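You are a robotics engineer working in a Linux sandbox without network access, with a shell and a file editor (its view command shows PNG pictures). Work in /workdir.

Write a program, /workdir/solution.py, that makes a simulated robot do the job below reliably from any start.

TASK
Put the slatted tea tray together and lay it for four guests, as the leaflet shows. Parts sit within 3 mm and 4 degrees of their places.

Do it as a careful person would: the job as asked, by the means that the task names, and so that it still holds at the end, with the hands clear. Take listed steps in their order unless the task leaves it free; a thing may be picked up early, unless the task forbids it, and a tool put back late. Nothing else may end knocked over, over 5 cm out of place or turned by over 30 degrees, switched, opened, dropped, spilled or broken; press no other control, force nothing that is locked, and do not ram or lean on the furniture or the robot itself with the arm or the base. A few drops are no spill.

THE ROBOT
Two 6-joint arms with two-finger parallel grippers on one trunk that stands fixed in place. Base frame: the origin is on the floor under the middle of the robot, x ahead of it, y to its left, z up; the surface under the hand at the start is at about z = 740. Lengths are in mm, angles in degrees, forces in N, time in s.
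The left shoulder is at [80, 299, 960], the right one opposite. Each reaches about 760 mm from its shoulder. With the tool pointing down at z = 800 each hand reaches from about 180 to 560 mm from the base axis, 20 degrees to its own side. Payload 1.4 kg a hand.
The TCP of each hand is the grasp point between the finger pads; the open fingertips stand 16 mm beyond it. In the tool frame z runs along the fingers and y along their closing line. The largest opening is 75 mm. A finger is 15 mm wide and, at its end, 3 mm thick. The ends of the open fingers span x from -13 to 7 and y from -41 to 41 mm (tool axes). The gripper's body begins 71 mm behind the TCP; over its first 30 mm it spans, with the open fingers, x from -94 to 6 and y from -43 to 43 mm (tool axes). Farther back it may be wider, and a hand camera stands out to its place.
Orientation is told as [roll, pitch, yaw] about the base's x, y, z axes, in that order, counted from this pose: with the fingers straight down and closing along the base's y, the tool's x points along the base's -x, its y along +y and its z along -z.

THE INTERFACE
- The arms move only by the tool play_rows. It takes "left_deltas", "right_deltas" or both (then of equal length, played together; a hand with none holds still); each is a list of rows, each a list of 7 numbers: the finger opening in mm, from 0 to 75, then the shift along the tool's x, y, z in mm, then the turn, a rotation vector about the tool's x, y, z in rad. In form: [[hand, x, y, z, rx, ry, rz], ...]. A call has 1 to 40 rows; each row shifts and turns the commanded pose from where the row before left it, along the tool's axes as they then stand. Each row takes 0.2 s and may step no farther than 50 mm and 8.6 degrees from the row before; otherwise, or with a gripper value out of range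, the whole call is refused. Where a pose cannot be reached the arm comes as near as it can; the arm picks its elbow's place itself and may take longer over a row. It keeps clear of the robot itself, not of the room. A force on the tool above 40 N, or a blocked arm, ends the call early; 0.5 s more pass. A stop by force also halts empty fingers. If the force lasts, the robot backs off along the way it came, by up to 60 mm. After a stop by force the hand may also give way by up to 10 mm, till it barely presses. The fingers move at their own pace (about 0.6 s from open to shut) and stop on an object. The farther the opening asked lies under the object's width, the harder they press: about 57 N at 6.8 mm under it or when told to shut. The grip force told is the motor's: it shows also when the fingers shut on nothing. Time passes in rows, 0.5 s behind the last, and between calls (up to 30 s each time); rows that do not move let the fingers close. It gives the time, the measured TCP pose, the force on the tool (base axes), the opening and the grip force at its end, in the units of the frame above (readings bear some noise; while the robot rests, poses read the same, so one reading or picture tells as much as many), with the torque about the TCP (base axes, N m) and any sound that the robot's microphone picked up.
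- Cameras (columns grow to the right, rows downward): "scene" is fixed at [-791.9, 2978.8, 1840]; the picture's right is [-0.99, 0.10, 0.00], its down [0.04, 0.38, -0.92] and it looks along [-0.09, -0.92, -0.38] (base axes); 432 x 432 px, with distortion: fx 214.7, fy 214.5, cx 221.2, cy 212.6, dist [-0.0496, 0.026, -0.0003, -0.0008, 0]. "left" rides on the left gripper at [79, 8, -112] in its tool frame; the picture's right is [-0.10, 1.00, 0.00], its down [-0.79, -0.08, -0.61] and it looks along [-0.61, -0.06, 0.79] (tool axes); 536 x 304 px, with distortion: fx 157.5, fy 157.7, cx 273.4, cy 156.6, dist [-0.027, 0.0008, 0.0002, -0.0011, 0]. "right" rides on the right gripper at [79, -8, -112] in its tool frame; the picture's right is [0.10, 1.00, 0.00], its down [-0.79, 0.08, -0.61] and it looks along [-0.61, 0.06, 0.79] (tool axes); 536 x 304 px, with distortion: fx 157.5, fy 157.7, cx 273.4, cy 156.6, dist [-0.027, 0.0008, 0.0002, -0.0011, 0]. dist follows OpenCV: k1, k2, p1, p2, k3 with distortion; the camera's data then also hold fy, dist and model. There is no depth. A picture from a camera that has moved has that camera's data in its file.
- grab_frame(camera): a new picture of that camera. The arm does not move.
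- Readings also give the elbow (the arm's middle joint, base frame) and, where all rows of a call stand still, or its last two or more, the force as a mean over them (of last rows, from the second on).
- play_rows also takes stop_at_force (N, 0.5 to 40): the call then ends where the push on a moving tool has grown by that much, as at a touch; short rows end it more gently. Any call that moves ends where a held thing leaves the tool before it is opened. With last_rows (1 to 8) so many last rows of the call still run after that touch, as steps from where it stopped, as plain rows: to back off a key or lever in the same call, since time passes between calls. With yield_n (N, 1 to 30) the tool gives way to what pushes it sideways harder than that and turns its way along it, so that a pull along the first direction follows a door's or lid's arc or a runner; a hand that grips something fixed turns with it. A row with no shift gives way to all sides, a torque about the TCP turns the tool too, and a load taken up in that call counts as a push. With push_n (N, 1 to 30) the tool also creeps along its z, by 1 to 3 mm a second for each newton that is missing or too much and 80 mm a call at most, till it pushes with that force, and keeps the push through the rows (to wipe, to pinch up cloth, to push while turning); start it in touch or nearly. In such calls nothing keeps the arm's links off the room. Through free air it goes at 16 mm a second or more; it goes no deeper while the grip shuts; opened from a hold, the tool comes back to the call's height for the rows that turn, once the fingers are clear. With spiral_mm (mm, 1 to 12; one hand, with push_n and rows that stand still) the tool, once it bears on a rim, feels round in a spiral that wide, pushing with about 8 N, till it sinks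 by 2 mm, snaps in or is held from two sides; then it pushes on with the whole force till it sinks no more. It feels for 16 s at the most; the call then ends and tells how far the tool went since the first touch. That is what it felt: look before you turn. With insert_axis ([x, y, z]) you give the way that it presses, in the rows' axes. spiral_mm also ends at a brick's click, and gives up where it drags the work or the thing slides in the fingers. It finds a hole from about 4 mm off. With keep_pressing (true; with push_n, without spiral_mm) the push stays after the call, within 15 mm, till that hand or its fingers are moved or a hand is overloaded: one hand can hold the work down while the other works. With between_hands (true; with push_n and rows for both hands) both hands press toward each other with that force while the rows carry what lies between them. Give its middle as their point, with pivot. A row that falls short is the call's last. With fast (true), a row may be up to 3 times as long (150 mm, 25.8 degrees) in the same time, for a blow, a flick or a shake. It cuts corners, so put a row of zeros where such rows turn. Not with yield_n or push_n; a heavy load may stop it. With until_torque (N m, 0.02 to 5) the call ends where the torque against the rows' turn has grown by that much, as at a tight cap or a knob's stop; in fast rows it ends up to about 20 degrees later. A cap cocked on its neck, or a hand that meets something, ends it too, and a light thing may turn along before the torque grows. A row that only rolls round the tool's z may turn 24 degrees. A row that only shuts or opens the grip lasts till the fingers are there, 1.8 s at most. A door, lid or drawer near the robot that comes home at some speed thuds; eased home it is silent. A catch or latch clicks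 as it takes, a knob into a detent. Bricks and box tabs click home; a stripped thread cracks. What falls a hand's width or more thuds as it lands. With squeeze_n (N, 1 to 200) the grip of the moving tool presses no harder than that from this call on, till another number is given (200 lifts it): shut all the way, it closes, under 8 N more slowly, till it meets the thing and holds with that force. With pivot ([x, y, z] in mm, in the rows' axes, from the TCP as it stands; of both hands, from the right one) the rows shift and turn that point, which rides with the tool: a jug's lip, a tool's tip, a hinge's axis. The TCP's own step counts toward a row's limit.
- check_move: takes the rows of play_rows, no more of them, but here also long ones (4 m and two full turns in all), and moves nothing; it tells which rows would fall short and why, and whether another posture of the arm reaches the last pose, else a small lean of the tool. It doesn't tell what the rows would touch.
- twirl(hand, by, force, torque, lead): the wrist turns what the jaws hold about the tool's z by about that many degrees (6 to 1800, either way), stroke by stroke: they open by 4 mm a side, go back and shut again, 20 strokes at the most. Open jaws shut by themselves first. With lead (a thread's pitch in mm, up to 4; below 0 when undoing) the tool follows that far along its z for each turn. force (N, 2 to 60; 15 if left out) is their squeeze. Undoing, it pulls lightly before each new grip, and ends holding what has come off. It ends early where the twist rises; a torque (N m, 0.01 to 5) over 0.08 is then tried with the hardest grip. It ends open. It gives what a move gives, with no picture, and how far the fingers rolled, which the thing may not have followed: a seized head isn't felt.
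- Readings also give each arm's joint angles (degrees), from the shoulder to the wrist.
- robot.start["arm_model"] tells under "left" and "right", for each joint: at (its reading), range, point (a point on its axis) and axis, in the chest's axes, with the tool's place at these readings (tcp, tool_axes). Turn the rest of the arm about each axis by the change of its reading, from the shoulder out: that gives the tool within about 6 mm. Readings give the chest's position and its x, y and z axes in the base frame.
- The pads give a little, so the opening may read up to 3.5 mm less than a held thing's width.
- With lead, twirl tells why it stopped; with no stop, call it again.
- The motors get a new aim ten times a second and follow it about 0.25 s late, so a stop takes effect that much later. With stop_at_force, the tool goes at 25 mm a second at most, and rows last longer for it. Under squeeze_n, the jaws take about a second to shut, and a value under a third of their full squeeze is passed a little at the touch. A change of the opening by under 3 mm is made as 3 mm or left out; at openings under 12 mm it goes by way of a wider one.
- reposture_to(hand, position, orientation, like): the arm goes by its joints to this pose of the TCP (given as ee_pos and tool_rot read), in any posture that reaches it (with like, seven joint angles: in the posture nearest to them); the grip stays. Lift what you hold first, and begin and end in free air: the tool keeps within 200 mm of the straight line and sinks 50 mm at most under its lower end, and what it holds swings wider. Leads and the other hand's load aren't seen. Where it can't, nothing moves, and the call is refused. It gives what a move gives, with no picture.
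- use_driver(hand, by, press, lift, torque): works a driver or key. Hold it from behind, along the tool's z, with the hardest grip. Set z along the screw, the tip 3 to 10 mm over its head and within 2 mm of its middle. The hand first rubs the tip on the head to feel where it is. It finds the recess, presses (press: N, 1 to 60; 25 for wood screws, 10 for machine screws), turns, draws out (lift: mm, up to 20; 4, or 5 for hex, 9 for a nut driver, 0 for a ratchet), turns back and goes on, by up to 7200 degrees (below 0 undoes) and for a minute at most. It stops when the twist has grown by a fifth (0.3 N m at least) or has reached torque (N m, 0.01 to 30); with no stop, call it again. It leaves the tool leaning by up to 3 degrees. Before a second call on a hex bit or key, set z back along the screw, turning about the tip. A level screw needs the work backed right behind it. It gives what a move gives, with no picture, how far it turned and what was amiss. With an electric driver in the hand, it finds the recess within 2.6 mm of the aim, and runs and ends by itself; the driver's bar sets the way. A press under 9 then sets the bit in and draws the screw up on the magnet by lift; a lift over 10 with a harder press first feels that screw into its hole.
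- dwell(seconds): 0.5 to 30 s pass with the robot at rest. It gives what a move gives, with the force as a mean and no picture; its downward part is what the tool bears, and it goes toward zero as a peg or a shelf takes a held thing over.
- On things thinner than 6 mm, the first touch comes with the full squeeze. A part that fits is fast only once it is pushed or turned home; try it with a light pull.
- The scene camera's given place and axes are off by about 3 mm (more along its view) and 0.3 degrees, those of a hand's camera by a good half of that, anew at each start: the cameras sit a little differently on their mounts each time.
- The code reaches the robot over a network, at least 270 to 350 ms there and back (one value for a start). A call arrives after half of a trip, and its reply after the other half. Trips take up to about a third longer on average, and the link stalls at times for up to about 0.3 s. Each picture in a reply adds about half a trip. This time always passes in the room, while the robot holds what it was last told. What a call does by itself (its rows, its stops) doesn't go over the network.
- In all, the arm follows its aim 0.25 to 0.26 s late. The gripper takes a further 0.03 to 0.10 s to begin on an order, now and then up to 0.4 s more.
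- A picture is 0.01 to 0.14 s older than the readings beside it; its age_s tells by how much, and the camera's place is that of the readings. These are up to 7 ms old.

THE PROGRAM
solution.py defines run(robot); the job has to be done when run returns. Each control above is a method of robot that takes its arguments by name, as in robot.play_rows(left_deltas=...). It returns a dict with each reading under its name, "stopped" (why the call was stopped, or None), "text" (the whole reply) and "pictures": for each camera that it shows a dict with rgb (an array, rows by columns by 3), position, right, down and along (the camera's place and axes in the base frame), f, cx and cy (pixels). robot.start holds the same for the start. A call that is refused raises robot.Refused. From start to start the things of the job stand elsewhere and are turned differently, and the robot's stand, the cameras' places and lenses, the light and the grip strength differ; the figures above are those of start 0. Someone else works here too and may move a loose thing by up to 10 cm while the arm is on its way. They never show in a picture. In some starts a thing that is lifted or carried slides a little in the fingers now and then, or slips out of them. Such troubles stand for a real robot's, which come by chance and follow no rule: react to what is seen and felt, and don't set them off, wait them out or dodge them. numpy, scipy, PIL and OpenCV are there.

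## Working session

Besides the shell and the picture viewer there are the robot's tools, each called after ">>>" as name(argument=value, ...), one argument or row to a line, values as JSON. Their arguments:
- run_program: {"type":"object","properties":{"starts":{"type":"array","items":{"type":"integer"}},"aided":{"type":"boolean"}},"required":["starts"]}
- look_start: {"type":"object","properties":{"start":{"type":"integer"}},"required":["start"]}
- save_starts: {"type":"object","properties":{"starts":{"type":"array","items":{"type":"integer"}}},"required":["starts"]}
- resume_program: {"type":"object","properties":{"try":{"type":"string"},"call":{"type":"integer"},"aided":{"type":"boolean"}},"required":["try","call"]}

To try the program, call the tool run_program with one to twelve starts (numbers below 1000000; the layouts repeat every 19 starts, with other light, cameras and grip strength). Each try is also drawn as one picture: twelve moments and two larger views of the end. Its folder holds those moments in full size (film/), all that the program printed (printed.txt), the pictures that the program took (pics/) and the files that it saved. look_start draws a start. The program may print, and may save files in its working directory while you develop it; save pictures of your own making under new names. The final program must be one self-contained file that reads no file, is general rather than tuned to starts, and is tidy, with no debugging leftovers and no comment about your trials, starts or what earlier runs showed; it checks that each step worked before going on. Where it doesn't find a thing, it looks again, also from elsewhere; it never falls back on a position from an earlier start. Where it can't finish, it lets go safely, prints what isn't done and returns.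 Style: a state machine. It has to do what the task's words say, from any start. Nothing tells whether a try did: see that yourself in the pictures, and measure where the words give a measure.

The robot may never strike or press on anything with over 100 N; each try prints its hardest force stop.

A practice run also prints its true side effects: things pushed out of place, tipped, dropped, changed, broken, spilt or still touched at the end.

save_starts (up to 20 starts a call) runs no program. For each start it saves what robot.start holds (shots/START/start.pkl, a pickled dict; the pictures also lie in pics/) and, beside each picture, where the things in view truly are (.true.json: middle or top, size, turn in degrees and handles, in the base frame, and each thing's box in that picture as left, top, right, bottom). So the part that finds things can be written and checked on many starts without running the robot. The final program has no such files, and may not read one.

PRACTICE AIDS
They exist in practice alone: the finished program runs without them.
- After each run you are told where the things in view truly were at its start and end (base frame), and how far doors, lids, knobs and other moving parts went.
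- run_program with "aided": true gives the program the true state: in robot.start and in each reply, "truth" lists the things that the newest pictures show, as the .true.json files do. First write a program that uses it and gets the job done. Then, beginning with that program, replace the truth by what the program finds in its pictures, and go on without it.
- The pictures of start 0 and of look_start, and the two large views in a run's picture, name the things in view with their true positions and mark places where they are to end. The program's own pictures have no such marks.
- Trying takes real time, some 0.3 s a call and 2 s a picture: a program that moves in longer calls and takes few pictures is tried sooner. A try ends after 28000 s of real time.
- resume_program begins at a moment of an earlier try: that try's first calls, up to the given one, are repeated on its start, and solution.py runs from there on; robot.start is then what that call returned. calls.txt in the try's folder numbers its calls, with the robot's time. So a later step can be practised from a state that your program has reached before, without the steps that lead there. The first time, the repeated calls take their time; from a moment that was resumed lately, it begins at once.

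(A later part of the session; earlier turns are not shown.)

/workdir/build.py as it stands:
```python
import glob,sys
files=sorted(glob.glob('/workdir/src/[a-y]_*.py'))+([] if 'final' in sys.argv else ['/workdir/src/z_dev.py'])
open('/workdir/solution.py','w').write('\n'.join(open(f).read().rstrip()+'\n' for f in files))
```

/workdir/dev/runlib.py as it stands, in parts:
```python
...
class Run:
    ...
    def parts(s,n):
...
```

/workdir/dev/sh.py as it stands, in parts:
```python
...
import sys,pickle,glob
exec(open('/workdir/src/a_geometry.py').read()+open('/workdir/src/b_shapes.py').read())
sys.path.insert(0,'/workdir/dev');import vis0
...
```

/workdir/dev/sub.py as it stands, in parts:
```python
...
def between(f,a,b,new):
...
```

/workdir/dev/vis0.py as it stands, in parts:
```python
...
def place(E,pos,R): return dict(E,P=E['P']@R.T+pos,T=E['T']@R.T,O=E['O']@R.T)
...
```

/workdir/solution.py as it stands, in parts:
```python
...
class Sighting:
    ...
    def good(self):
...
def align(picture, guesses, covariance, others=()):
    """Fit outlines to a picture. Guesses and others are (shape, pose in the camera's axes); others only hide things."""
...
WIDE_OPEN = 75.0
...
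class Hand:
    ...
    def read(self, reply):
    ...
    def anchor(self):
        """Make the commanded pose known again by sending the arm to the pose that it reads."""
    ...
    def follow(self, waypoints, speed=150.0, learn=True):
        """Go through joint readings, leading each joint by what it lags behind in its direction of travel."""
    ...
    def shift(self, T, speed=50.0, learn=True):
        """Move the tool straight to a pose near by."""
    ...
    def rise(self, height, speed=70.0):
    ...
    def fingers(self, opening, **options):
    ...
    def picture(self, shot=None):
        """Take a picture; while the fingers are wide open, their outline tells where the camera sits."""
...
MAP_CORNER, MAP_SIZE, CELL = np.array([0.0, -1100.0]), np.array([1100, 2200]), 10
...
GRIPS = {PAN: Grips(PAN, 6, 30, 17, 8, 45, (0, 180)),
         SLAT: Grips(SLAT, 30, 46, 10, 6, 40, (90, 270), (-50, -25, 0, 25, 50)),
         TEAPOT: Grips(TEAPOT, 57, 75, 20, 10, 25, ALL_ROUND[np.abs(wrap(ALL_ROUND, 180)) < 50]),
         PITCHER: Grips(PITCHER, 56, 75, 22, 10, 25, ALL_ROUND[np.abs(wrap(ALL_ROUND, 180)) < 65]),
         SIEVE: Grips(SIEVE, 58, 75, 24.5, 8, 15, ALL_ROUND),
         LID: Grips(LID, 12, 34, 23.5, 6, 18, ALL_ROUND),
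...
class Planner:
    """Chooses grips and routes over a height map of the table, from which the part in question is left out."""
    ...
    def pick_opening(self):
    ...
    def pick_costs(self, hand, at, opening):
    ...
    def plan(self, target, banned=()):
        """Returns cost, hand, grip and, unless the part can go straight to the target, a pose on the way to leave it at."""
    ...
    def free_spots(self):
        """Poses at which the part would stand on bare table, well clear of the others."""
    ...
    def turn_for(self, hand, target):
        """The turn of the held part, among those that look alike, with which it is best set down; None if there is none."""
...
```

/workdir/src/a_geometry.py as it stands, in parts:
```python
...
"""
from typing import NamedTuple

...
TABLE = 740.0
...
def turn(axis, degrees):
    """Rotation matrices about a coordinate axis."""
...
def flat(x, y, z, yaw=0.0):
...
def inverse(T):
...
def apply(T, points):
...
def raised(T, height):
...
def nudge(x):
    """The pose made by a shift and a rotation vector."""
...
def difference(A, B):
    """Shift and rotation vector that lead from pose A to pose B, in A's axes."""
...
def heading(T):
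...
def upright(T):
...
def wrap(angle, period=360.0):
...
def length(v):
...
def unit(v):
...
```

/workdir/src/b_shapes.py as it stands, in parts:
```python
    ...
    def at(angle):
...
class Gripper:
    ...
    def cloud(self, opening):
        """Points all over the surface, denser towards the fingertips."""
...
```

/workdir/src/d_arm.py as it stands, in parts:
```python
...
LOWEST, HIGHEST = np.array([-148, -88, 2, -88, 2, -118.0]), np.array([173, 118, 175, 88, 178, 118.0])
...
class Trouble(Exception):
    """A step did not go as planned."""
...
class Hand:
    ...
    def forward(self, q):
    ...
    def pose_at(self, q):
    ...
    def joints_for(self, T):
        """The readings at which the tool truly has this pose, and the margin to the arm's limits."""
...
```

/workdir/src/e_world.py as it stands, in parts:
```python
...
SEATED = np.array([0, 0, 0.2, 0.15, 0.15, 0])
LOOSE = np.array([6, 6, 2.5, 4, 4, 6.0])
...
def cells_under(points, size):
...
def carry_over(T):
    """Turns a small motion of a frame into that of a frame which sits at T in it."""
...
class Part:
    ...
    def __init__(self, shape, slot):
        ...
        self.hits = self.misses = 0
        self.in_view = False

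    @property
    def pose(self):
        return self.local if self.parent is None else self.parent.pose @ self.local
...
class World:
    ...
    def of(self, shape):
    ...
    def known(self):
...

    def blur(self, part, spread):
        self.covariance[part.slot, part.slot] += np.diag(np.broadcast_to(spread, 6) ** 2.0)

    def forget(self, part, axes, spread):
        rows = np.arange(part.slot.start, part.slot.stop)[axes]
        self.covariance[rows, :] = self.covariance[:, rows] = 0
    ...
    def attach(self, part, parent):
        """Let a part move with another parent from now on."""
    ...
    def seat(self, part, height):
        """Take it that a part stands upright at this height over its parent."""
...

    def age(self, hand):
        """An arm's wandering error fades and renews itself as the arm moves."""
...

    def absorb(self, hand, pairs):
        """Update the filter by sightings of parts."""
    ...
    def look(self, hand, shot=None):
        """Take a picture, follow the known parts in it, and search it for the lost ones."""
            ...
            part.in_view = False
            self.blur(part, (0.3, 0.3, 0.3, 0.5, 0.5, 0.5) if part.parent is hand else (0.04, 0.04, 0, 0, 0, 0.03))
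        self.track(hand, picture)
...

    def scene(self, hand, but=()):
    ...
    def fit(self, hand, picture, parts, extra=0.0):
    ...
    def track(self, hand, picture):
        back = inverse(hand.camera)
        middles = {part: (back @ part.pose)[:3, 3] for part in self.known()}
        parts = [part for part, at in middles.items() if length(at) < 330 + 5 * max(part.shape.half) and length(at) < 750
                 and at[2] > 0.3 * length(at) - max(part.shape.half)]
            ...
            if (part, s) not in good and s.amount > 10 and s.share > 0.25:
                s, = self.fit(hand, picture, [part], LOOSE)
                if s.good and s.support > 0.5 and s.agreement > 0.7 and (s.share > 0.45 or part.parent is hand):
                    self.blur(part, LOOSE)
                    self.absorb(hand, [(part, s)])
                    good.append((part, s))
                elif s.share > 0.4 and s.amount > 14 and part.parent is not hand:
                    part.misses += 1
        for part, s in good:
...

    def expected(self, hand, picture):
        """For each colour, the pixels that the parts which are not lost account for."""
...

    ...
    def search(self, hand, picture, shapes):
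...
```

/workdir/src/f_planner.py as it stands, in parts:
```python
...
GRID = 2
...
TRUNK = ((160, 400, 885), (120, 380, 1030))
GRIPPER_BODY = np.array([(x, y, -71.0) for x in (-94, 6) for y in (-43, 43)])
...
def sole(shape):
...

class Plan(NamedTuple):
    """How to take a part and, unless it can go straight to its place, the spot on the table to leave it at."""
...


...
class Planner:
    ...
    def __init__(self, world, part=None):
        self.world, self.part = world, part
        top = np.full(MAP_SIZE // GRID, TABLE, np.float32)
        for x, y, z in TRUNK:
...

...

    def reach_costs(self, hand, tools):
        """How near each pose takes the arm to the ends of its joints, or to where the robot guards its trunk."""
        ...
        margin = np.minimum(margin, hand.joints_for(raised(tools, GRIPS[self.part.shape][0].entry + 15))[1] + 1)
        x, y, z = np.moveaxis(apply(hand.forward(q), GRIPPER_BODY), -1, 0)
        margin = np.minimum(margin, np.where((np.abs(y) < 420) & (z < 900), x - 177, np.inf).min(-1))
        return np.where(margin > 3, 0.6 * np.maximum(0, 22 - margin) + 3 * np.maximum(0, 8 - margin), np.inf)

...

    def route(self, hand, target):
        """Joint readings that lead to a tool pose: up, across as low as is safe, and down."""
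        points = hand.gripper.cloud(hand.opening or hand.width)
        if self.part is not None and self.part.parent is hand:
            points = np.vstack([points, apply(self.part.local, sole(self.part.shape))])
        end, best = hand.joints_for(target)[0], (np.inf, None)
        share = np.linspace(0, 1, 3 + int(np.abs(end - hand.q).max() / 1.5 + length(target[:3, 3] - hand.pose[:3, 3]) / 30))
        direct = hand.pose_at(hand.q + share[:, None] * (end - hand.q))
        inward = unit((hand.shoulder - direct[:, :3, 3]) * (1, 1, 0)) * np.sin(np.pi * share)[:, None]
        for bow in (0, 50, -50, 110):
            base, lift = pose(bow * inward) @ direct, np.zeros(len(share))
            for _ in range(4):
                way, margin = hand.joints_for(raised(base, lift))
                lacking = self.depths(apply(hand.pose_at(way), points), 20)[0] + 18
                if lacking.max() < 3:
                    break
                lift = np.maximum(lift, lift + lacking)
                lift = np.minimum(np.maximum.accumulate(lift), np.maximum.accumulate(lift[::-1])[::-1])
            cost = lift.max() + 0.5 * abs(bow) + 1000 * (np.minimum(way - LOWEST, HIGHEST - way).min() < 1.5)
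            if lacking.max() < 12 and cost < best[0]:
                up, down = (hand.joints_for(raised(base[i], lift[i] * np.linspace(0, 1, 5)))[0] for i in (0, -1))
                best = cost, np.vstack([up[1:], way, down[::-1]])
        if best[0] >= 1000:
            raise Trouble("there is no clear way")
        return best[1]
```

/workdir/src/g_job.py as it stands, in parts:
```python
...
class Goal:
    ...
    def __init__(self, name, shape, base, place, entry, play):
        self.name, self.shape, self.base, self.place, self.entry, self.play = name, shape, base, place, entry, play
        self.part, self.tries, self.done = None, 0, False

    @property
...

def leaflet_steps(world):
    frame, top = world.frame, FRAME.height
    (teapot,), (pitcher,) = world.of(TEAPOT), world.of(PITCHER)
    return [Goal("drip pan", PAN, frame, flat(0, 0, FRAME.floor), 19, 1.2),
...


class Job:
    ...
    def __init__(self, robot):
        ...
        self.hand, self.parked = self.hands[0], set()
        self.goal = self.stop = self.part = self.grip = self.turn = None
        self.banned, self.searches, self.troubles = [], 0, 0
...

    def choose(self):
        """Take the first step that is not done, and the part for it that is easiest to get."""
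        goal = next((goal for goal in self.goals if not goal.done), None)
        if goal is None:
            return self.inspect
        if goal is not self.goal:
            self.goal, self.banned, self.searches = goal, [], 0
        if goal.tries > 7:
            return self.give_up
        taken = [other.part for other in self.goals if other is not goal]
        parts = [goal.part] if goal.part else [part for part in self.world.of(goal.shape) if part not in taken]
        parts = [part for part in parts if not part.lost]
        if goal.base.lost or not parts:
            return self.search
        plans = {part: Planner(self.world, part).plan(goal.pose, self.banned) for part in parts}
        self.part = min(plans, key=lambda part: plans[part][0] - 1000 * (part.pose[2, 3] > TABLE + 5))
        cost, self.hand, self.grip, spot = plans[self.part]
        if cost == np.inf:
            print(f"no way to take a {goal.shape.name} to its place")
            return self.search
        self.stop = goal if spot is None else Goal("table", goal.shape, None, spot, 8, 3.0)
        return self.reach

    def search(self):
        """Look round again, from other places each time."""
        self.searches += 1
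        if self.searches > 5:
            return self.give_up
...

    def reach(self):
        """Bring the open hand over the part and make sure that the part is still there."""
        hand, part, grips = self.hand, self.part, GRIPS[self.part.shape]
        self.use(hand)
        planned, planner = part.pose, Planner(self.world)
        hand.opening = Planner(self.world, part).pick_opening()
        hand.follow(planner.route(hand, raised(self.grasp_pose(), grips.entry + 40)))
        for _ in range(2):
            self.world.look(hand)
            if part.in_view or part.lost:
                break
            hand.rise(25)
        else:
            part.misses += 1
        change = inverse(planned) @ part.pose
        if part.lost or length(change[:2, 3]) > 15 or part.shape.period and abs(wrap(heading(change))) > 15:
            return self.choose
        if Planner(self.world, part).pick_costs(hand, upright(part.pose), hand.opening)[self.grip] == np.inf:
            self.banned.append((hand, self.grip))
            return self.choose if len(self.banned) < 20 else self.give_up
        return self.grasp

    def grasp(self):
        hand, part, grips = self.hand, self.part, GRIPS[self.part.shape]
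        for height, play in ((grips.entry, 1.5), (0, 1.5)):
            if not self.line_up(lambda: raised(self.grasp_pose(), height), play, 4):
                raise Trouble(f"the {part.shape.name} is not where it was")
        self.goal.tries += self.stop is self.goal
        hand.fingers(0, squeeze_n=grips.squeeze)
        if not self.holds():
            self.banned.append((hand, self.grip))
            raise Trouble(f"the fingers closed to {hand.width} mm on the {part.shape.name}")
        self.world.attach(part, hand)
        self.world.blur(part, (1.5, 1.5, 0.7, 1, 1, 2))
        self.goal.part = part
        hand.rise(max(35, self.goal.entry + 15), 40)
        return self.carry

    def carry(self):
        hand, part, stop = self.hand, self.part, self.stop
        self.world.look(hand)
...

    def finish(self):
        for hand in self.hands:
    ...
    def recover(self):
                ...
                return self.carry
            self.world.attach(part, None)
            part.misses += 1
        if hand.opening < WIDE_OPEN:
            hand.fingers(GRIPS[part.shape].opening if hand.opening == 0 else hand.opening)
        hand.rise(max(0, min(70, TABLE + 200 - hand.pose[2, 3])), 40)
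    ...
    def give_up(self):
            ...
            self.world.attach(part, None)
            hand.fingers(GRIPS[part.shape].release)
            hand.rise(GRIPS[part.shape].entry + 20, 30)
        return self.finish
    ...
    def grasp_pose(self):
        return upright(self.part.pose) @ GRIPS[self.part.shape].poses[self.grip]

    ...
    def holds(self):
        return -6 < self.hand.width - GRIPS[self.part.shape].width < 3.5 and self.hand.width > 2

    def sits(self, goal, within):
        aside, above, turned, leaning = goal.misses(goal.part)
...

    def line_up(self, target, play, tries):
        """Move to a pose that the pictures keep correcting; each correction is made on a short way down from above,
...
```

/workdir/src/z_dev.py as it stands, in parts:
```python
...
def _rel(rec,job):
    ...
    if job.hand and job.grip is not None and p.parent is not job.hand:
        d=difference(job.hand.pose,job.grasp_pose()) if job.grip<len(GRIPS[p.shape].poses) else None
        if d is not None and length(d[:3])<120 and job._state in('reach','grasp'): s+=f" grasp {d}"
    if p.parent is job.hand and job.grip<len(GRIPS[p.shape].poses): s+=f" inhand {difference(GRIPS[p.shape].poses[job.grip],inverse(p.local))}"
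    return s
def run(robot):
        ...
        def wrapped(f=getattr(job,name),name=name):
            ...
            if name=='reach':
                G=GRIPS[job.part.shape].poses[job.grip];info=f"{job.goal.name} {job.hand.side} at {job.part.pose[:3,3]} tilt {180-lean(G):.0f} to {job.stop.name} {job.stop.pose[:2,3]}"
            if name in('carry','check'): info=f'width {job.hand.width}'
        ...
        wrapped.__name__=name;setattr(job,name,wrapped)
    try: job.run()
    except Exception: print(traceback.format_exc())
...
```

```bash
cd /workdir && python3 - <<'E'
import sys;sys.path.insert(0,'dev');from sub import *
between('src/f_planner.py','        top = np.full(MAP_SIZE // GRID','    def reach_costs','''        parts, trunk = np.full((2, *MAP_SIZE // GRID), TABLE, np.float32)
        for other in world.known():
            if other is not part and (part is None or other.parent is not part) and not isinstance(other.parent, Hand):
                skin = apply(other.pose, other.shape.skin)
                np.maximum.at(parts, cells_under(skin, GRID), skin[:, 2])
        for x, y, z in TRUNK:
            rows, columns = cells_under(np.array([(x, -y), (x, y)]), GRID)
            trunk[:rows[0], columns[0]:columns[1]] = z
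        leaflet = cv2.resize(world.leaflet(), parts.shape[::-1], interpolation=cv2.INTER_NEAREST) + TABLE
        self.tops = {margin: np.maximum(leaflet, grown(np.maximum(parts, trunk), margin)) for margin in (0, 4, 10, 20)}
        self.tops["passing"] = np.maximum.reduce([grown(parts, 20) + 18, grown(trunk, 8), leaflet])
        self.tops["tall"] = cv2.dilate(np.maximum(trunk, leaflet), np.ones((31, 31))) + 10

    def depths(self, points, *margins):
        """How deep the points reach under the things on the table, when these are grown by each margin."""
        cells = cells_under(points, GRID)
        return [(self.tops[margin][cells] - points[..., 2]).max(-1) for margin in margins]

''')
sub('src/f_planner.py',('''class Plan(NamedTuple)''','''def grown(heights, margin):
    return cv2.dilate(heights, cv2.getStructuringElement(cv2.MORPH_ELLIPSE, (2 * margin // GRID + 1,) * 2))


def trunk_margin(hand, q):
    """How far the gripper stays out of the zone in which the robot guards its trunk."""
    x, y, z = np.moveaxis(apply(hand.forward(q), GRIPPER_BODY), -1, 0)
    return np.maximum.reduce([x - 177, np.abs(y) - 420, z - 897]).min(-1)


class Plan(NamedTuple)'''),
('''        x, y, z = np.moveaxis(apply(hand.forward(q), GRIPPER_BODY), -1, 0)
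        margin = np.minimum(margin, np.where((np.abs(y) < 420) & (z < 900), x - 177, np.inf).min(-1))
''','''        margin = np.minimum(margin, trunk_margin(hand, q))
'''))
between('src/f_planner.py','    def route(',None,'''    def route(self, hand, target):
        """Joint readings that lead to a tool pose: up, across as low as is safe, and down."""
        def joints(T):
            return hand.joints_for(T)[0].clip(LOWEST + 2, HIGHEST - 2)

        points = hand.gripper.cloud(hand.opening or hand.width)
        if self.part is not None and self.part.parent is hand:
            points = np.vstack([points, apply(self.part.local, sole(self.part.shape))])
        end, distance, best = joints(target), length(target[:3, 3] - hand.pose[:3, 3]), (np.inf, None)
        share = np.linspace(0, 1, 3 + int(np.abs(end - hand.q).max() / 1.5 + distance / 20))
        direct = hand.pose_at(hand.q + share[:, None] * (end - hand.q))
        inward = unit((hand.shoulder - direct[:, :3, 3]) * (1, 1, 0)) * np.sin(np.pi * share)[:, None] ** 0.7
        for bow, bearing in ((0, 0), (50, 0), (50, 180), (60, 90), (60, 270), (110, 0), (110, 180), (130, 90), (130, 270)):
            if 0.5 * bow >= best[0]:
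                break
            base, lift = pose(bow * inward @ turn(2, bearing)) @ direct, np.zeros(len(share))
            for _ in range(5):
                way = joints(raised(base, lift))
                lacking, near = self.depths(apply(hand.pose_at(way), points), "passing", "tall")
                lacking = np.maximum(lacking, 20.0 * (trunk_margin(hand, way) < 1))
                if lacking.max() < 3:
                    break
                lift = np.maximum(lift, lift + lacking)
                lift = np.minimum(np.maximum.accumulate(lift), np.maximum.accumulate(lift[::-1])[::-1])
            cost = lift.max() + 0.5 * bow + 150 * (near > 0).mean()
            if lacking.max() < 10 and cost < best[0]:
                up, down = (joints(raised(base[i], lift[i] * np.linspace(0, 1, 5))) for i in (0, -1))
                best = cost, np.vstack([up[1:], way, down[::-1]])
        if best[1] is None:
            raise Trouble("there is no clear way")
        return best[1]
''')
E
(python3 dev/plan.py 0 1 2 3 4 5 6 7 8 9 > /tmp/a.txt & python3 dev/plan.py 10 11 12 13 14 15 16 17 18 > /tmp/b.txt; wait); cat /tmp/a.txt /tmp/b.txt | grep -E "ROUTE|NONE|\^|rror"
```

```text
8 4s slat6:l-10(19) pitche:NONE[670.  72.] teapot:l20(20)
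```

```bash
cd /workdir && python3 - <<'E'
import sys;sys.path.insert(0,'dev');from sub import *
sub('src/e_world.py',
('''    def blur(self, part, spread):
        self.covariance[part.slot, part.slot] += np.diag(np.broadcast_to(spread, 6) ** 2.0)
''','''    def blur(self, part, spread):
        """Add doubt to a part's pose: in its own axes or, while it is held, in those of the tool."""
        A = carry_over(part.local if isinstance(part.parent, Hand) else np.eye(4)) * spread
        self.covariance[part.slot, part.slot] += A @ A.T
'''),
('''    def age(self, hand):''','''    def drop(self, part):
        """Take it that a part has fallen, and lies somewhere under where it was."""
        part.parent, part.local, part.misses = None, flat(*part.pose[:2, 3], TABLE, heading(part.pose)), 1
        self.forget(part, np.arange(6), SEATED + (15, 15, 0, 0, 0, 10))

    def age(self, hand):'''),
("(0.3, 0.3, 0.3, 0.5, 0.5, 0.5) if part.parent is hand","(0.3, 0.1, 0.3, 0.25, 0.5, 0.25) if part.parent is hand"),
("        self.in_view = False\n\n    @property\n    def pose","        self.in_view = self.covered = False\n\n    @property\n    def pose"),
("for part in self.known()}\n        parts = [part","for part in self.known() if not part.covered}\n        parts = [part"),
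('''                s, = self.fit(hand, picture, [part], LOOSE)
                if s.good and s.support > 0.5 and s.agreement > 0.7 and (s.share > 0.45 or part.parent is hand):
                    self.blur(part, LOOSE)
                    self.absorb(hand, [(part, s)])
                    good.append((part, s))
                elif s.share > 0.4 and s.amount > 14 and part.parent is not hand:
''','''                wide, = self.fit(hand, picture, [part], LOOSE)
                if wide.good and wide.support > 0.5 and wide.agreement > 0.7 and (wide.share > 0.45 or part.parent is hand):
                    self.blur(part, LOOSE)
                    self.absorb(hand, [(part, wide)])
                    good.append((part, wide))
                elif part.parent is hand and s.agreement > 0.7:
                    self.absorb(hand, [(part, s)])
                    good.append((part, s))
                elif s.share > 0.4 and s.amount > 14 and part.parent is not hand and s.eye[2] > 0.3 * length(s.eye):
'''),
('''    def expected(self, hand, picture):''','''    def pick_likeliest(self, hand, picture, part, options):
        """Give a held part the pose, among some in the tool's axes, that the picture bears out best."""
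        spread = np.diag(LOOSE / 2) ** 2
        tries = [align(picture, [(part.shape, inverse(hand.mount) @ option)], spread, self.scene(hand, [part]))[0] for option in options]
        part.local = options[np.argmax([s.agreement + 0.3 * s.support for s in tries])]

    def expected(self, hand, picture):'''))
between('src/g_job.py','    def choose(self):','    def search(self)','''    def choose(self):
        """Take the first step that is not done, and the part for it that is easiest to get."""
        goal = next((goal for goal in self.goals if not goal.done), None)
        if goal is None:
            return self.inspect
        if goal is not self.goal:
            self.goal, self.banned, self.searches = goal, [], 0
        taken = [other.part for other in self.goals if other.done]
        parts = [part for part in self.world.of(goal.shape) if part not in taken and not part.lost]
        if goal.base.lost or not parts:
            return self.search
        for other, part in product(self.goals, parts):
            if other.shape is goal.shape and not other.done and other.is_met_by(part):
                self.settle(other, part)
                return self.choose
        if goal.tries > 7:
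            return self.give_up
        plans = {part: Planner(self.world, part).plan(goal.pose, self.banned) for part in parts}
        self.part = min(plans, key=lambda part: plans[part].cost - 1000 * (part.pose[2, 3] > TABLE + 5) - 40 * (part is self.part))
        cost, self.hand, self.grips, self.grip, spot = plans[self.part]
        if cost == np.inf:
            print(f"no way to take a {goal.shape.name} to its place")
            return self.search
        self.stop = goal if spot is None else Goal("table", goal.shape, None, spot, 8, 3.0)
        return self.reach

''')
between('src/g_job.py','    def reach(self):','    def finish(self)','''    def reach(self):
        """Bring the open hand over the part and make sure that the part is still there."""
        hand, part, grips = self.hand, self.part, self.grips
        self.use(hand)
        planned = part.pose
        hand.opening = Planner(self.world, part).pick_opening(grips)
        hand.follow(Planner(self.world).route(hand, raised(self.grasp_pose(), grips.entry + 40)))
        for _ in range(2):
            self.world.look(hand)
            if part.in_view or part.lost:
                break
            hand.rise(25)
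        else:
            part.misses += 1
        change = inverse(planned) @ part.pose
        if part.lost or length(change[:2, 3]) > 15 or part.shape.period and abs(wrap(heading(change))) > 15:
            return self.choose
        if Planner(self.world, part).pick_costs(hand, grips, part.resting, hand.opening)[self.grip] == np.inf:
            self.banned.append((hand, grips, self.grip))
            return self.choose if len(self.banned) < 20 else self.give_up
        return self.grasp

    def grasp(self):
        hand, part, grips, world = self.hand, self.part, self.grips, self.world
        for height, play in ((grips.entry, 2.0), (0, 1.5)):
            if not self.line_up(lambda: raised(self.grasp_pose(), height), play, 4):
                raise Trouble(f"the {part.shape.name} is not where it was")
        hand.fingers(0, squeeze_n=grips.squeeze)
        if not self.holds():
            self.banned.append((hand, grips, self.grip))
            raise Trouble(f"the fingers closed to {hand.width} mm on the {part.shape.name}")
        world.attach(part, hand)
        world.blur(part, (1, 1.5, 0.7, 1, 1, 1.5))
        give = difference(grips.approach[self.grip], grips.held[self.grip])
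        options = [inverse(nudge(give * share)) @ part.local for share in (1, 0.66, 0.33, 0)]
        hand.rise(max(35, self.goal.entry + 15), 40)
        if length(give) > 1:
            world.pick_likeliest(hand, hand.picture(), part, options)
            world.blur(part, LOOSE / 2)
        return self.carry

    def carry(self):
        hand, part, stop = self.hand, self.part, self.stop
        self.world.look(hand)
        if not self.holds():
            raise Trouble(f"the {part.shape.name} has left the fingers")
        planner = Planner(self.world, part)
        self.turn = planner.turn_for(hand, stop.pose, self.grips.release)
        if self.turn is None:
            return self.put_aside
        hand.follow(planner.route(hand, raised(self.place_pose(), stop.entry + (32 if part.shape is PAN else 18))), 110)
        self.world.blur(part, (1, 0.2, 1, 0.3, 1.5, 0.3))
        self.world.look(hand)
        if stop.base and stop.base.lost:
            return self.put_aside
        return self.set_down

    def put_aside(self):
        """Find a spot on the table for a held part that cannot go to its place as it is held."""
        planner = Planner(self.world, self.part)
        spots = planner.free_spots()
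        costs = planner.costs(self.hand, spots @ inverse(self.part.local), self.grips.release)
        if not len(spots) or costs.min() == np.inf:
            return self.give_up
        spot = spots[np.argmin(costs + 0.03 * length(spots[:, :2, 3] - self.part.pose[:2, 3]))]
        self.stop = Goal("table", self.part.shape, None, spot, 8, 3.0)
        return self.carry

    def set_down(self):
        """Line the part up just over its place and lower it, until it is seen to sit there."""
        hand, part, stop = self.hand, self.part, self.stop
        stop.tries += 1
        for attempt in range(6):
            self.line_up(lambda: raised(self.place_pose(), stop.entry), stop.play, 6)
            if not self.holds():
                raise Trouble(f"the {part.shape.name} has left the fingers")
            hand.shift(raised(self.place_pose(), -3.5), 14, learn=False)
            self.world.look(hand)
            if stop.entry > 10 and stop.misses(part)[1] > stop.gap:
                self.feel_in()
            aside, above, turned, _ = stop.misses(part)
            if above < stop.gap and aside < max(stop.play, 1.3) + 0.15 * attempt + (stop.entry > 10) and turned < 1.5 + stop.play:
                return self.let_go
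            hand.rise(stop.entry + 6, 30)
            self.world.look(hand)
        if stop.base is None:
            hand.shift(raised(self.place_pose(), -3.5), 14, learn=False)
            return self.let_go
        self.banned.append((hand, self.grips, self.grip))
        return self.put_aside

    def let_go(self):
        hand, part, stop = self.hand, self.part, self.stop
        self.world.attach(part, stop.base)
        self.world.blur(part, (0.8, 0.8, 1.5, 1.5, 1.5, 1))
        if part.shape is not SLAT or stop.base is None:
            self.world.seat(part, stop.place[2, 3])
        hand.fingers(self.grips.release)
        hand.rise(self.grips.entry + 8, 30)
        return self.check

    def check(self):
        """Look at the part that was let go, from two heights."""
        self.hand.opening = WIDE_OPEN
        for height in (10, 35):
            self.hand.rise(height)
            self.world.look(self.hand)
        return self.choose

    def inspect(self):
        """Look the finished tray over, and go back to whatever has shifted."""
        for x in (-50, 50):
            self.view(apply(self.world.frame.pose, np.array([[x, 0, FRAME.height]]))[0], 220)
        for goal in self.goals:
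            goal.done = goal.shape in (PAN, SLAT) or goal.is_met_by(goal.part, 0.5)
        return self.finish if all(goal.done for goal in self.goals) else self.choose

''')
sub('src/g_job.py',
('''            self.world.attach(part, None)
            part.misses += 1
''','''            self.world.drop(part)
'''),
("hand.fingers(GRIPS[part.shape].opening if hand.opening == 0 else hand.opening)","hand.fingers(hand.opening or self.grips.opening)"),
("hand.fingers(GRIPS[part.shape].release)\n            hand.rise(GRIPS[part.shape].entry + 20, 30)","hand.fingers(self.grips.release)\n            hand.rise(self.grips.entry + 20, 30)"),
("upright(self.part.pose) @ GRIPS[self.part.shape].poses[self.grip]","self.part.resting @ self.grips.approach[self.grip]"),
("        return -6 < self.hand.width - GRIPS[self.part.shape].width < 3.5 and self.hand.width > 2\n","        return -6 < self.hand.width - self.grips.width < (12 if self.grips.least_cost else 3.5) and self.hand.width > 2\n"),
("self.goal = self.stop = self.part = self.grip = self.turn = None","self.goal = self.stop = self.part = self.grips = self.grip = self.turn = None"),
("        self.part, self.tries, self.done = None, 0, False\n","        self.gap = 2.5 if shape is SLAT and base else 4.5\n        self.part, self.tries, self.done = None, 0, False\n"),
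('''

def leaflet_steps''','''
    def is_met_by(self, part, allowance=0.0):
        aside, above, turned, leaning = self.misses(part)
        within = min(2.7, (2.5 if self.entry > 10 else 1.8) + 0.2 * self.tries + allowance)
        return not part.lost and aside < within and turned < within + 0.7 and abs(above) < 3 and leaning < 4


def leaflet_steps'''))
between('src/g_job.py','    def sits(self','    def line_up','''    def settle(self, goal, part):
        goal.part, goal.done, part.covered = part, True, part.shape is PAN
        self.world.attach(part, goal.base)
        self.world.seat(part, goal.place[2, 3])

''')
sub('src/a_geometry.py',("from typing","from itertools import product\nfrom typing"))
sub('src/z_dev.py',
('''        d=difference(job.hand.pose,job.grasp_pose()) if job.grip<len(GRIPS[p.shape].poses) else None
        if d is not None and length(d[:3])<120 and job._state in('reach','grasp'): s+=f" grasp {d}"
    if p.parent is job.hand and job.grip<len(GRIPS[p.shape].poses): s+=f" inhand {difference(GRIPS[p.shape].poses[job.grip],inverse(p.local))}"
''','''        if job._state in('reach','grasp'): s+=f" grasp {difference(job.hand.pose,job.grasp_pose())}"
    if p.parent is job.hand: s+=f" inhand {difference(job.grips.held[job.grip],inverse(p.local))}"
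    if job._state in('reach','grasp','recover','search','check') and (t:=_truth_of(rec,p)): s+=f" T{t['centre']} {t['yaw']} {t['tilt']}"
'''),
("G=GRIPS[job.part.shape].poses[job.grip];info=f\"{job.goal.name} {job.hand.side}","G=job.grips.held[job.grip];info=f\"{job.goal.name} {job.hand.side} fam {GRIPS[job.part.shape].index(job.grips)}"),
("    try: job.run()","    if 'DEV' in globals(): DEV(job,rec)\n    try: job.run()"))
E
cat > dev/res.py <<'E'
def DEV(job,rec):
    # resume after the slats
    def survey():
        for hand in job.hands: hand.anchor();hand.fingers(75);hand.rise(60)
        for hand in job.hands: job.sweep(hand,480,(-40,-5,30,65))
        job.goals[0].done=True;job.world.of(PAN)[0].local=job.goals[0].place;job.world.of(PAN)[0].parent=job.world.frame;job.world.of(PAN)[0].covered=True
        return job.choose
    job.survey=survey
E
python3 build.py && python3 -c "exec(open('solution.py').read())" && echo ok
```

```text
ok
```

>>> run_program(
  starts=[11,16,8],
  aided=true,
)

```text
start 11: the program ran to its end; ended at 980 s after 666 calls; force stops 0; side effects: none; picture: runs/012_start11/film.png
truly, at the start (base frame, mm): drip pan middle [361.0, -9.0, 752.0], turned 1.0 degrees; slat middle [233.0, -534.0, 746.0], turned -1.0 degrees; slat middle [299.0, -519.0, 746.0], turned 2.0 degrees; slat middle [359.0, -507.0, 746.0], turned -5.0 degrees; slat middle [414.0, -531.0, 746.0], turned -1.0 degrees; slat middle [470.0, -535.0, 746.0], turned 5.0 degrees; slat middle [544.0, -501.0, 746.0], turned -4.0 degrees; clay teapot middle [456.0, 217.0, 768.0], turned -73.0 degrees; clay teapot lid middle [298.0, 162.0, 754.0], turned -74.0 degrees; tea pitcher middle [401.0, -684.0, 773.0], turned 139.0 degrees; tea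 sieve middle [302.0, -736.0, 753.0], turned -25.0 degrees; tasting cup middle [529.0, -97.0, 756.0], turned 149.0 degrees; tasting cup middle [473.0, -281.0, 756.0], turned 136.0 degrees; tasting cup middle [517.0, -362.0, 756.0], turned -6.0 degrees; tea tray frame middle [320.0, -250.0, 764.0], turned -90.0 degrees
truly, at the end (base frame, mm): drip pan middle [321.0, -250.0, 760.0], turned 90.0 degrees; slat middle [319.0, -230.0, 782.0], turned 90.0 degrees; slat middle [319.0, -190.0, 782.0], turned 90.0 degrees; slat middle [319.0, -270.0, 782.0], turned 90.0 degrees; slat middle [319.0, -309.0, 782.0], turned 90.0 degrees; slat middle [319.0, -349.0, 782.0], turned 90.0 degrees; tea pitcher middle [298.0, -476.0, 768.0], turned -165.0 degrees; tea sieve middle [302.0, -736.0, 753.0], turned -25.0 degrees; tasting cup middle [529.0, -97.0, 756.0], turned 149.0 degrees; tasting cup middle [518.0, -207.0, 756.0], turned -88.0 degrees; tasting cup middle [473.0, -281.0, 756.0], turned 136.0 degrees; tasting cup middle [517.0, -362.0, 756.0], turned -6.0 degrees; mill brush middle [260.0, 760.0, 797.0], turned -90.0 degrees; crank handle middle [260.0, 800.0, 776.0], turned -90.0 degrees; tea tray frame middle [320.0, -250.0, 764.0], turned -90.0 degrees; mill leg middle [260.0, 840.0, 790.0], turned -90.0 degrees
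 -- ['pitcher'] 
    537 r see  1  -- ['pitcher'] 
   744s search 
    539 r see 10F -- ['pitcher'] 
    541 r see  8F -- ['pitcher'] 
    543 r see  2  -- ['pitcher'] 
    546 l see  3F -- ['pitcher'] 
    548 l see  9F -- ['pitcher'] 
    550 l see  8F -- ['pitcher'] 
    552 l see  2  -- ['pitcher'] 
    554 l see  1  -- ['pitcher'] 
    556 l see  0  -- ['pitcher'] 
    559 r see  7F -- ['pitcher'] 
    561 r see  8F -- ['pitcher'] 
    563 r see  8F -- ['pitcher'] 
    565 r see  7F -- ['pitcher'] 
    567 r see  5F -- ['pitcher'] 
    569 r see  0  -- ['pitcher'] 
   800s search 
    571 r see 11F -- ['pitcher'] 
    573 r see  8F -- ['pitcher'] 
    575 r see  1  -- ['pitcher'] 
    578 l see  8F -- ['pitcher'] 
    580 l see  9F -- ['pitcher'] 
    582 l see  4F -- ['pitcher'] 
    584 l see  1  -- ['pitcher'] 
    586 l see  0  -- ['pitcher'] 
    588 l see  0  -- ['pitcher'] 
    591 r see  5  -- ['pitcher'] 
    593 r see 11F -- ['pitcher'] 
    595 r see 10F -- ['pitcher'] 
    597 r see  9F -- ['pitcher'] 
    599 r see  2F -- ['pitcher'] 
    601 r see  0  -- ['pitcher'] 
   858s search 
    603 r see 10F -- ['pitcher'] 
    605 r see  8F -- ['pitcher'] 
    607 r see  3F -- ['pitcher'] 
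    610 l see  9F -- ['pitcher'] 
    612 l see  8F -- ['pitcher'] 
    614 l see  0  -- ['pitcher'] 
    616 l see  0  -- ['pitcher'] 
    618 l see  0  -- ['pitcher'] 
    620 l see  0  -- ['pitcher'] 
    623 r see  3  -- ['pitcher'] 
    625 r see  3  -- ['pitcher'] 
    627 r see  2  -- ['pitcher'] 
    629 r see  1  -- ['pitcher'] 
    631 r see  1  -- ['pitcher'] 
    633 r see  0  -- ['pitcher'] 
   917s search 
    635 r see 11F -- ['pitcher'] 
    637 r see  8F -- ['pitcher'] 
    639 r see  1  -- ['pitcher'] 
    642 l see  5F -- ['pitcher'] 
    644 l see  9F -- ['pitcher'] 
    646 l see  3F -- ['pitcher'] 
    648 l see  1  -- ['pitcher'] 
    650 l see  0  -- ['pitcher'] 
    652 l see  0  -- ['pitcher'] 
    655 r see  8F -- ['pitcher'] 
    657 r see  8F -- ['pitcher'] 
    659 r see  7F -- ['pitcher'] 
    661 r see  7F -- ['pitcher'] 
    663 r see  3F -- ['pitcher'] 
    665 r see  0  -- ['pitcher'] 
   976s search 
   976s give_up 
   976s finish 
Not done: pitcher, teapot, sieve, lid, cup 1, cup 2, cup 3, cup 4
SUMMARY troubles 20 [('slat 6', 2), ('pitcher', 0), ('teapot', 0), ('sieve', 0), ('lid', 0), ('cup 1', 0), ('cup 2', 0), ('cup 3', 0), ('cup 4', 0)] undone ['pitcher', 'teapot', 'sieve', 'lid', 'cup 1', 'cup 2', 'cup 3', 'cup 4']

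start 16: the program ran to its end; ended at 752 s after 516 calls; force stops 0; side effects: none; picture: runs/012_start16/film.png
truly, at the start (base frame, mm): drip pan middle [337.0, 627.0, 752.0], turned -7.0 degrees; slat middle [228.0, 112.0, 746.0], turned -3.0 degrees; slat middle [294.0, 61.0, 746.0], turned 2.0 degrees; slat middle [355.0, 107.0, 746.0], turned 3.0 degrees; slat middle [410.0, 99.0, 746.0], turned -4.0 degrees; slat middle [471.0, 72.0, 746.0], turned -1.0 degrees; slat middle [532.0, 169.0, 746.0], turned 177.0 degrees; clay teapot middle [359.0, 851.0, 768.0], turned -50.0 degrees; clay teapot lid middle [188.0, 767.0, 754.0], turned -11.0 degrees; tea pitcher middle [310.0, -147.0, 773.0], turned 0.0 degrees; tea sieve middle [405.0, -98.0, 753.0], turned 130.0 degrees; tasting cup middle [475.0, 479.0, 756.0], turned -73.0 degrees; tasting cup middle [545.0, 401.0, 756.0], turned -13.0 degrees; tasting cup middle [526.0, 314.0, 756.0], turned 112.0 degrees; tasting cup middle [629.0, 109.0, 756.0], turned 33.0 degrees; tea tray frame middle [320.0, 350.0, 764.0], turned -90.0 degrees
truly, at the end (base frame, mm): drip pan middle [320.0, 349.0, 760.0], turned 90.0 degrees; slat middle [228.0, 112.0, 746.0], turned -3.0 degrees; slat middle [319.0, 450.0, 782.0], turned 90.0 degrees; slat middle [321.0, 411.0, 782.0], turned 90.0 degrees; slat middle [320.0, 371.0, 782.0], turned 90.0 degrees; slat middle [320.0, 290.0, 782.0], turned 90.0 degrees; slat middle [321.0, 331.0, 782.0], turned 91.0 degrees; clay teapot middle [359.0, 851.0, 768.0], turned -50.0 degrees; tasting cup middle [475.0, 479.0, 756.0], turned -73.0 degrees; tasting cup middle [545.0, 401.0, 756.0], turned -13.0 degrees; tasting cup middle [526.0, 314.0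, 756.0], turned 112.0 degrees; tea tray frame middle [320.0, 351.0, 764.0], turned -90.0 degrees; jasmine middle [375.0, -690.0, 758.0], turned -65.0 degrees; oolong middle [305.0, -775.0, 758.0], turned -90.0 degrees; tea brick middle [455.0, -785.0, 751.0], turned -15.0 degrees
0
    479 l see  3  P0.75   grasp [-2.7  0.6 16.6 -0.1 -0.1 -0.1] T[228.0, 112.0, 746.0] -3.0 0
    481 l see  2  -- ['slat']  grasp [ 1.  -2.2 -2.   0.2 -0.  -0. ] T[228.0, 112.0, 746.0] -3.0 0
grasp: the slat is not where it was
   698s recover 
    484 l see  3F P0.77   T[228.0, 112.0, 746.0] -3.0 0
   703s reach slat 6 left fam 0 at [217.6 113.2 752.8] tilt 10 to slat 6 [313.3 248.1]
    486 l see  3F P0.82   grasp [-12.    2.4  53.9  -0.6  -0.2  -0.3] T[228.0, 112.0, 746.0] -3.0 0
   705s grasp 
    488 l see  3  P0.77   grasp [-1.5 -0.9 16.8  0.7  0.1  0.1] T[228.0, 112.0, 746.0] -3.0 0
    490 l see  2  -- ['slat']  grasp [ 1.   0.5 -1.5 -0.2 -0.3  0.2] T[228.0, 112.0, 746.0] -3.0 0
grasp: the slat is not where it was
   710s recover 
    493 l see  3F P0.83   T[228.0, 112.0, 746.0] -3.0 0
   716s reach slat 6 left fam 0 at [217.6 113.1 752.9] tilt 10 to slat 6 [313.4 248.1]
    495 l see  3F P0.81   grasp [-11.    1.7  54.8  -0.5  -0.2  -0.3] T[228.0, 112.0, 746.0] -3.0 0
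   718s grasp 
    497 l see  2  P0.80   grasp [-2.7 -1.1 15.3  0.1 -0.3 -0.2] T[228.0, 112.0, 746.0] -3.0 0
    499 l see  2  -- ['slat']  grasp [ 0.2 -0.5 -1.1  0.  -0.3  0.2] T[228.0, 112.0, 746.0] -3.0 0
grasp: the slat is not where it was
   723s recover 
    502 l see  3F P0.87   T[228.0, 112.0, 746.0] -3.0 0
   728s reach slat 6 left fam 0 at [217.7 113.1 752.9] tilt 10 to slat 6 [313.4 248.1]
    504 l see  3F P0.87   grasp [-13.1   3.3  56.8  -0.7   0.2  -0.2] T[228.0, 112.0, 746.0] -3.0 0
   731s grasp 
    506 l see  1  -- ['slat']  grasp [-0.2 -2.2 13.3  0.4 -0.1 -0.1] T[228.0, 112.0, 746.0] -3.0 0
grasp: the slat is not where it was
   734s recover 
    509 l see  2F P0.92   T[228.0, 112.0, 746.0] -3.0 0
   739s reach slat 6 left fam 0 at [217.7 112.9 752.9] tilt 10 to slat 6 [313.5 248.1]
    511 l see  3F P0.83   grasp [-11.9   1.6  53.5  -0.3  -0.2   0. ] T[228.0, 112.0, 746.0] -3.0 0
   742s grasp 
    513 l see  3F P0.77   grasp [-2.3 -0.3 14.6  0.3  0.2 -0. ] T[228.0, 112.0, 746.0] -3.0 0
    515 l see  1  -- ['slat']  grasp [ 0.6 -1.  -0.2 -0.1 -0.1  0.1] T[228.0, 112.0, 746.0] -3.0 0
grasp: the slat is not where it was
   746s give_up 
   746s finish 
Not done: slat 6, pitcher, teapot, sieve, lid, cup 1, cup 2, cup 3, cup 4
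SUMMARY troubles 25 [('slat 6', 0), ('pitcher', 0), ('teapot', 0), ('sieve', 0), ('lid', 0), ('cup 1', 0), ('cup 2', 0), ('cup 3', 0), ('cup 4', 0)] undone ['slat 6', 'pitcher', 'teapot', 'sieve', 'lid', 'cup 1', 'cup 2', 'cup 3', 'cup 4']

start 8: the program ran to its end; ended at 417 s after 316 calls; force stops 0; side effects: none; picture: runs/012_start8/film.png
truly, at the start (base frame, mm): drip pan middle [329.0, 597.0, 752.0], turned 1.0 degrees; slat middle [231.0, 119.0, 746.0], turned 0.0 degrees; slat middle [283.0, 89.0, 746.0], turned 5.0 degrees; slat middle [364.0, 77.0, 746.0], turned 0.0 degrees; slat middle [427.0, 107.0, 746.0], turned -1.0 degrees; slat middle [475.0, 91.0, 746.0], turned 1.0 degrees; slat middle [547.0, 105.0, 746.0], turned 6.0 degrees; clay teapot middle [332.0, 766.0, 768.0], turned -119.0 degrees; clay teapot lid middle [237.0, 779.0, 754.0], turned -17.0 degrees; tea pitcher middle [670.0, 72.0, 773.0], turned -50.0 degrees; tea sieve middle [406.0, -79.0, 753.0], turned 113.0 degrees; tasting cup middle [545.0, 522.0, 756.0], turned 87.0 degrees; tasting cup middle [484.0, 413.0, 756.0], turned 126.0 degrees; tasting cup middle [529.0, 314.0, 756.0], turned 58.0 degrees; tasting cup middle [480.0, 236.0, 756.0], turned -92.0 degrees; tea tray frame middle [320.0, 350.0, 764.0], turned -90.0 degrees
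truly, at the end (base frame, mm): drip pan middle [329.0, 597.0, 752.0], turned 1.0 degrees; slat middle [475.0, 91.0, 746.0], turned 1.0 degrees; slat middle [547.0, 105.0, 746.0], turned 6.0 degrees; clay teapot middle [332.0, 766.0, 768.0], turned -119.0 degrees; clay teapot lid middle [237.0, 779.0, 754.0], turned -17.0 degrees; tea pitcher middle [670.0, 72.0, 773.0], turned -50.0 degrees; tasting cup middle [484.0, 413.0, 756.0], turned 126.0 degrees; tasting cup middle [529.0, 314.0, 756.0], turned 58.0 degrees; tasting cup middle [480.0, 236.0, 756.0], turned -92.0 degrees; tea tray frame middle [320.0, 350.0, 764.0], turned -90.0 degrees; jasmine middle [375.0, -690.0, 758.0], turned -65.0 degrees; oolong middle [305.0, -775.0, 758.0], turned -90.0 degrees; tea brick middle [455.0, -785.0, 751.0], turned -15.0 degrees
-0.2 -0.  -0.2] T[329.0, 597.0, 752.0] 1.0 0
    279 l see  7F -- ['drip pan']  grasp [ 0.5  0.7 -0.4 -0.1  0.1 -0. ] T[329.0, 597.0, 752.0] 1.0 0
grasp: the drip pan is not where it was
   366s recover 
    282 l see  8F P1.00   T[329.0, 597.0, 752.0] 1.0 0
   371s reach drip pan left fam 0 at [357.1 583.6 740.7] tilt 0 to drip pan [335.3 335.9]
    284 l see  8F P1.00   grasp [ 0.5 -0.8 65.5  0.2  0.3  0.2] T[329.0, 597.0, 752.0] 1.0 0
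   373s grasp 
    286 l see  8F P1.00   grasp [-1.8  0.6 22.5  0.1  0.2  0. ] T[329.0, 597.0, 752.0] 1.0 0
    288 l see  7F -- ['drip pan']  grasp [-2.4  0.8 -2.8 -0.4 -0.4  0.1] T[329.0, 597.0, 752.0] 1.0 0
grasp: the drip pan is not where it was
   379s recover 
    291 l see  8F P1.00   T[329.0, 597.0, 752.0] 1.0 0
   384s reach drip pan left fam 0 at [357.2 583.5 740.7] tilt 0 to drip pan [335.3 335.9]
    293 l see  8F P1.00   grasp [ 2.9 -3.2 66.3  0.5  0.5 -0.1] T[329.0, 597.0, 752.0] 1.0 0
   386s grasp 
    295 l see  8F P1.00   grasp [ 0.  -0.2 22.3 -0.   0.1 -0.2] T[329.0, 597.0, 752.0] 1.0 0
    297 l see  7F -- ['drip pan']  grasp [-0.8  0.9  0.8 -0.2 -0.1  0.3] T[329.0, 597.0, 752.0] 1.0 0
grasp: the drip pan is not where it was
   391s recover 
    300 l see  8F P1.00   T[329.0, 597.0, 752.0] 1.0 0
   396s reach drip pan left fam 0 at [357.3 583.5 740.7] tilt 0 to drip pan [335.3 335.9]
    302 l see  8F P1.00   grasp [ 2.8 -1.4 66.9  0.5  0.5 -0.1] T[329.0, 597.0, 752.0] 1.0 0
   397s grasp 
    304 l see  8F P1.00   grasp [-1.9  2.6 18.1 -0.4 -0.3 -0.2] T[329.0, 597.0, 752.0] 1.0 0
    307 l see  8F P1.00   grasp [ 1.2 -0.2 26.4  0.1  0.2  0.1] T[329.0, 597.0, 752.0] 1.0 0
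    310 l see  8F P1.00   grasp [ 2.  -1.4 21.7  0.   0.   0.1] T[329.0, 597.0, 752.0] 1.0 0
    313 l see  8F P1.00   grasp [-0.8  0.9 23.2 -0.4 -0.4  0.1] T[329.0, 597.0, 752.0] 1.0 0
    315 l see  8F P0.98   grasp [-17.7   0.2  -0.9  -0.1  -0.   -0.2]
grasp: the drip pan is not where it was
   413s give_up 
   413s finish 
Not done: drip pan, slat 1, slat 2, slat 3, slat 4, slat 5, slat 6, pitcher, teapot, sieve, lid, cup 1, cup 2, cup 3, cup 4
SUMMARY troubles 25 [('drip pan', 0), ('slat 1', 0), ('slat 2', 0), ('slat 3', 0), ('slat 4', 0), ('slat 5', 0), ('slat 6', 0), ('pitcher', 0), ('teapot', 0), ('sieve', 0), ('lid', 0), ('cup 1', 0), ('cup 2', 0), ('cup 3', 0), ('cup 4', 0)] undone ['drip pan', 'slat 1', 'slat 2', 'slat 3', 'slat 4', 'slat 5', 'slat 6', 'pitcher', 'teapot', 'sieve', 'lid', 'cup 1', 'cup 2', 'cup 3', 'cup 4']
```

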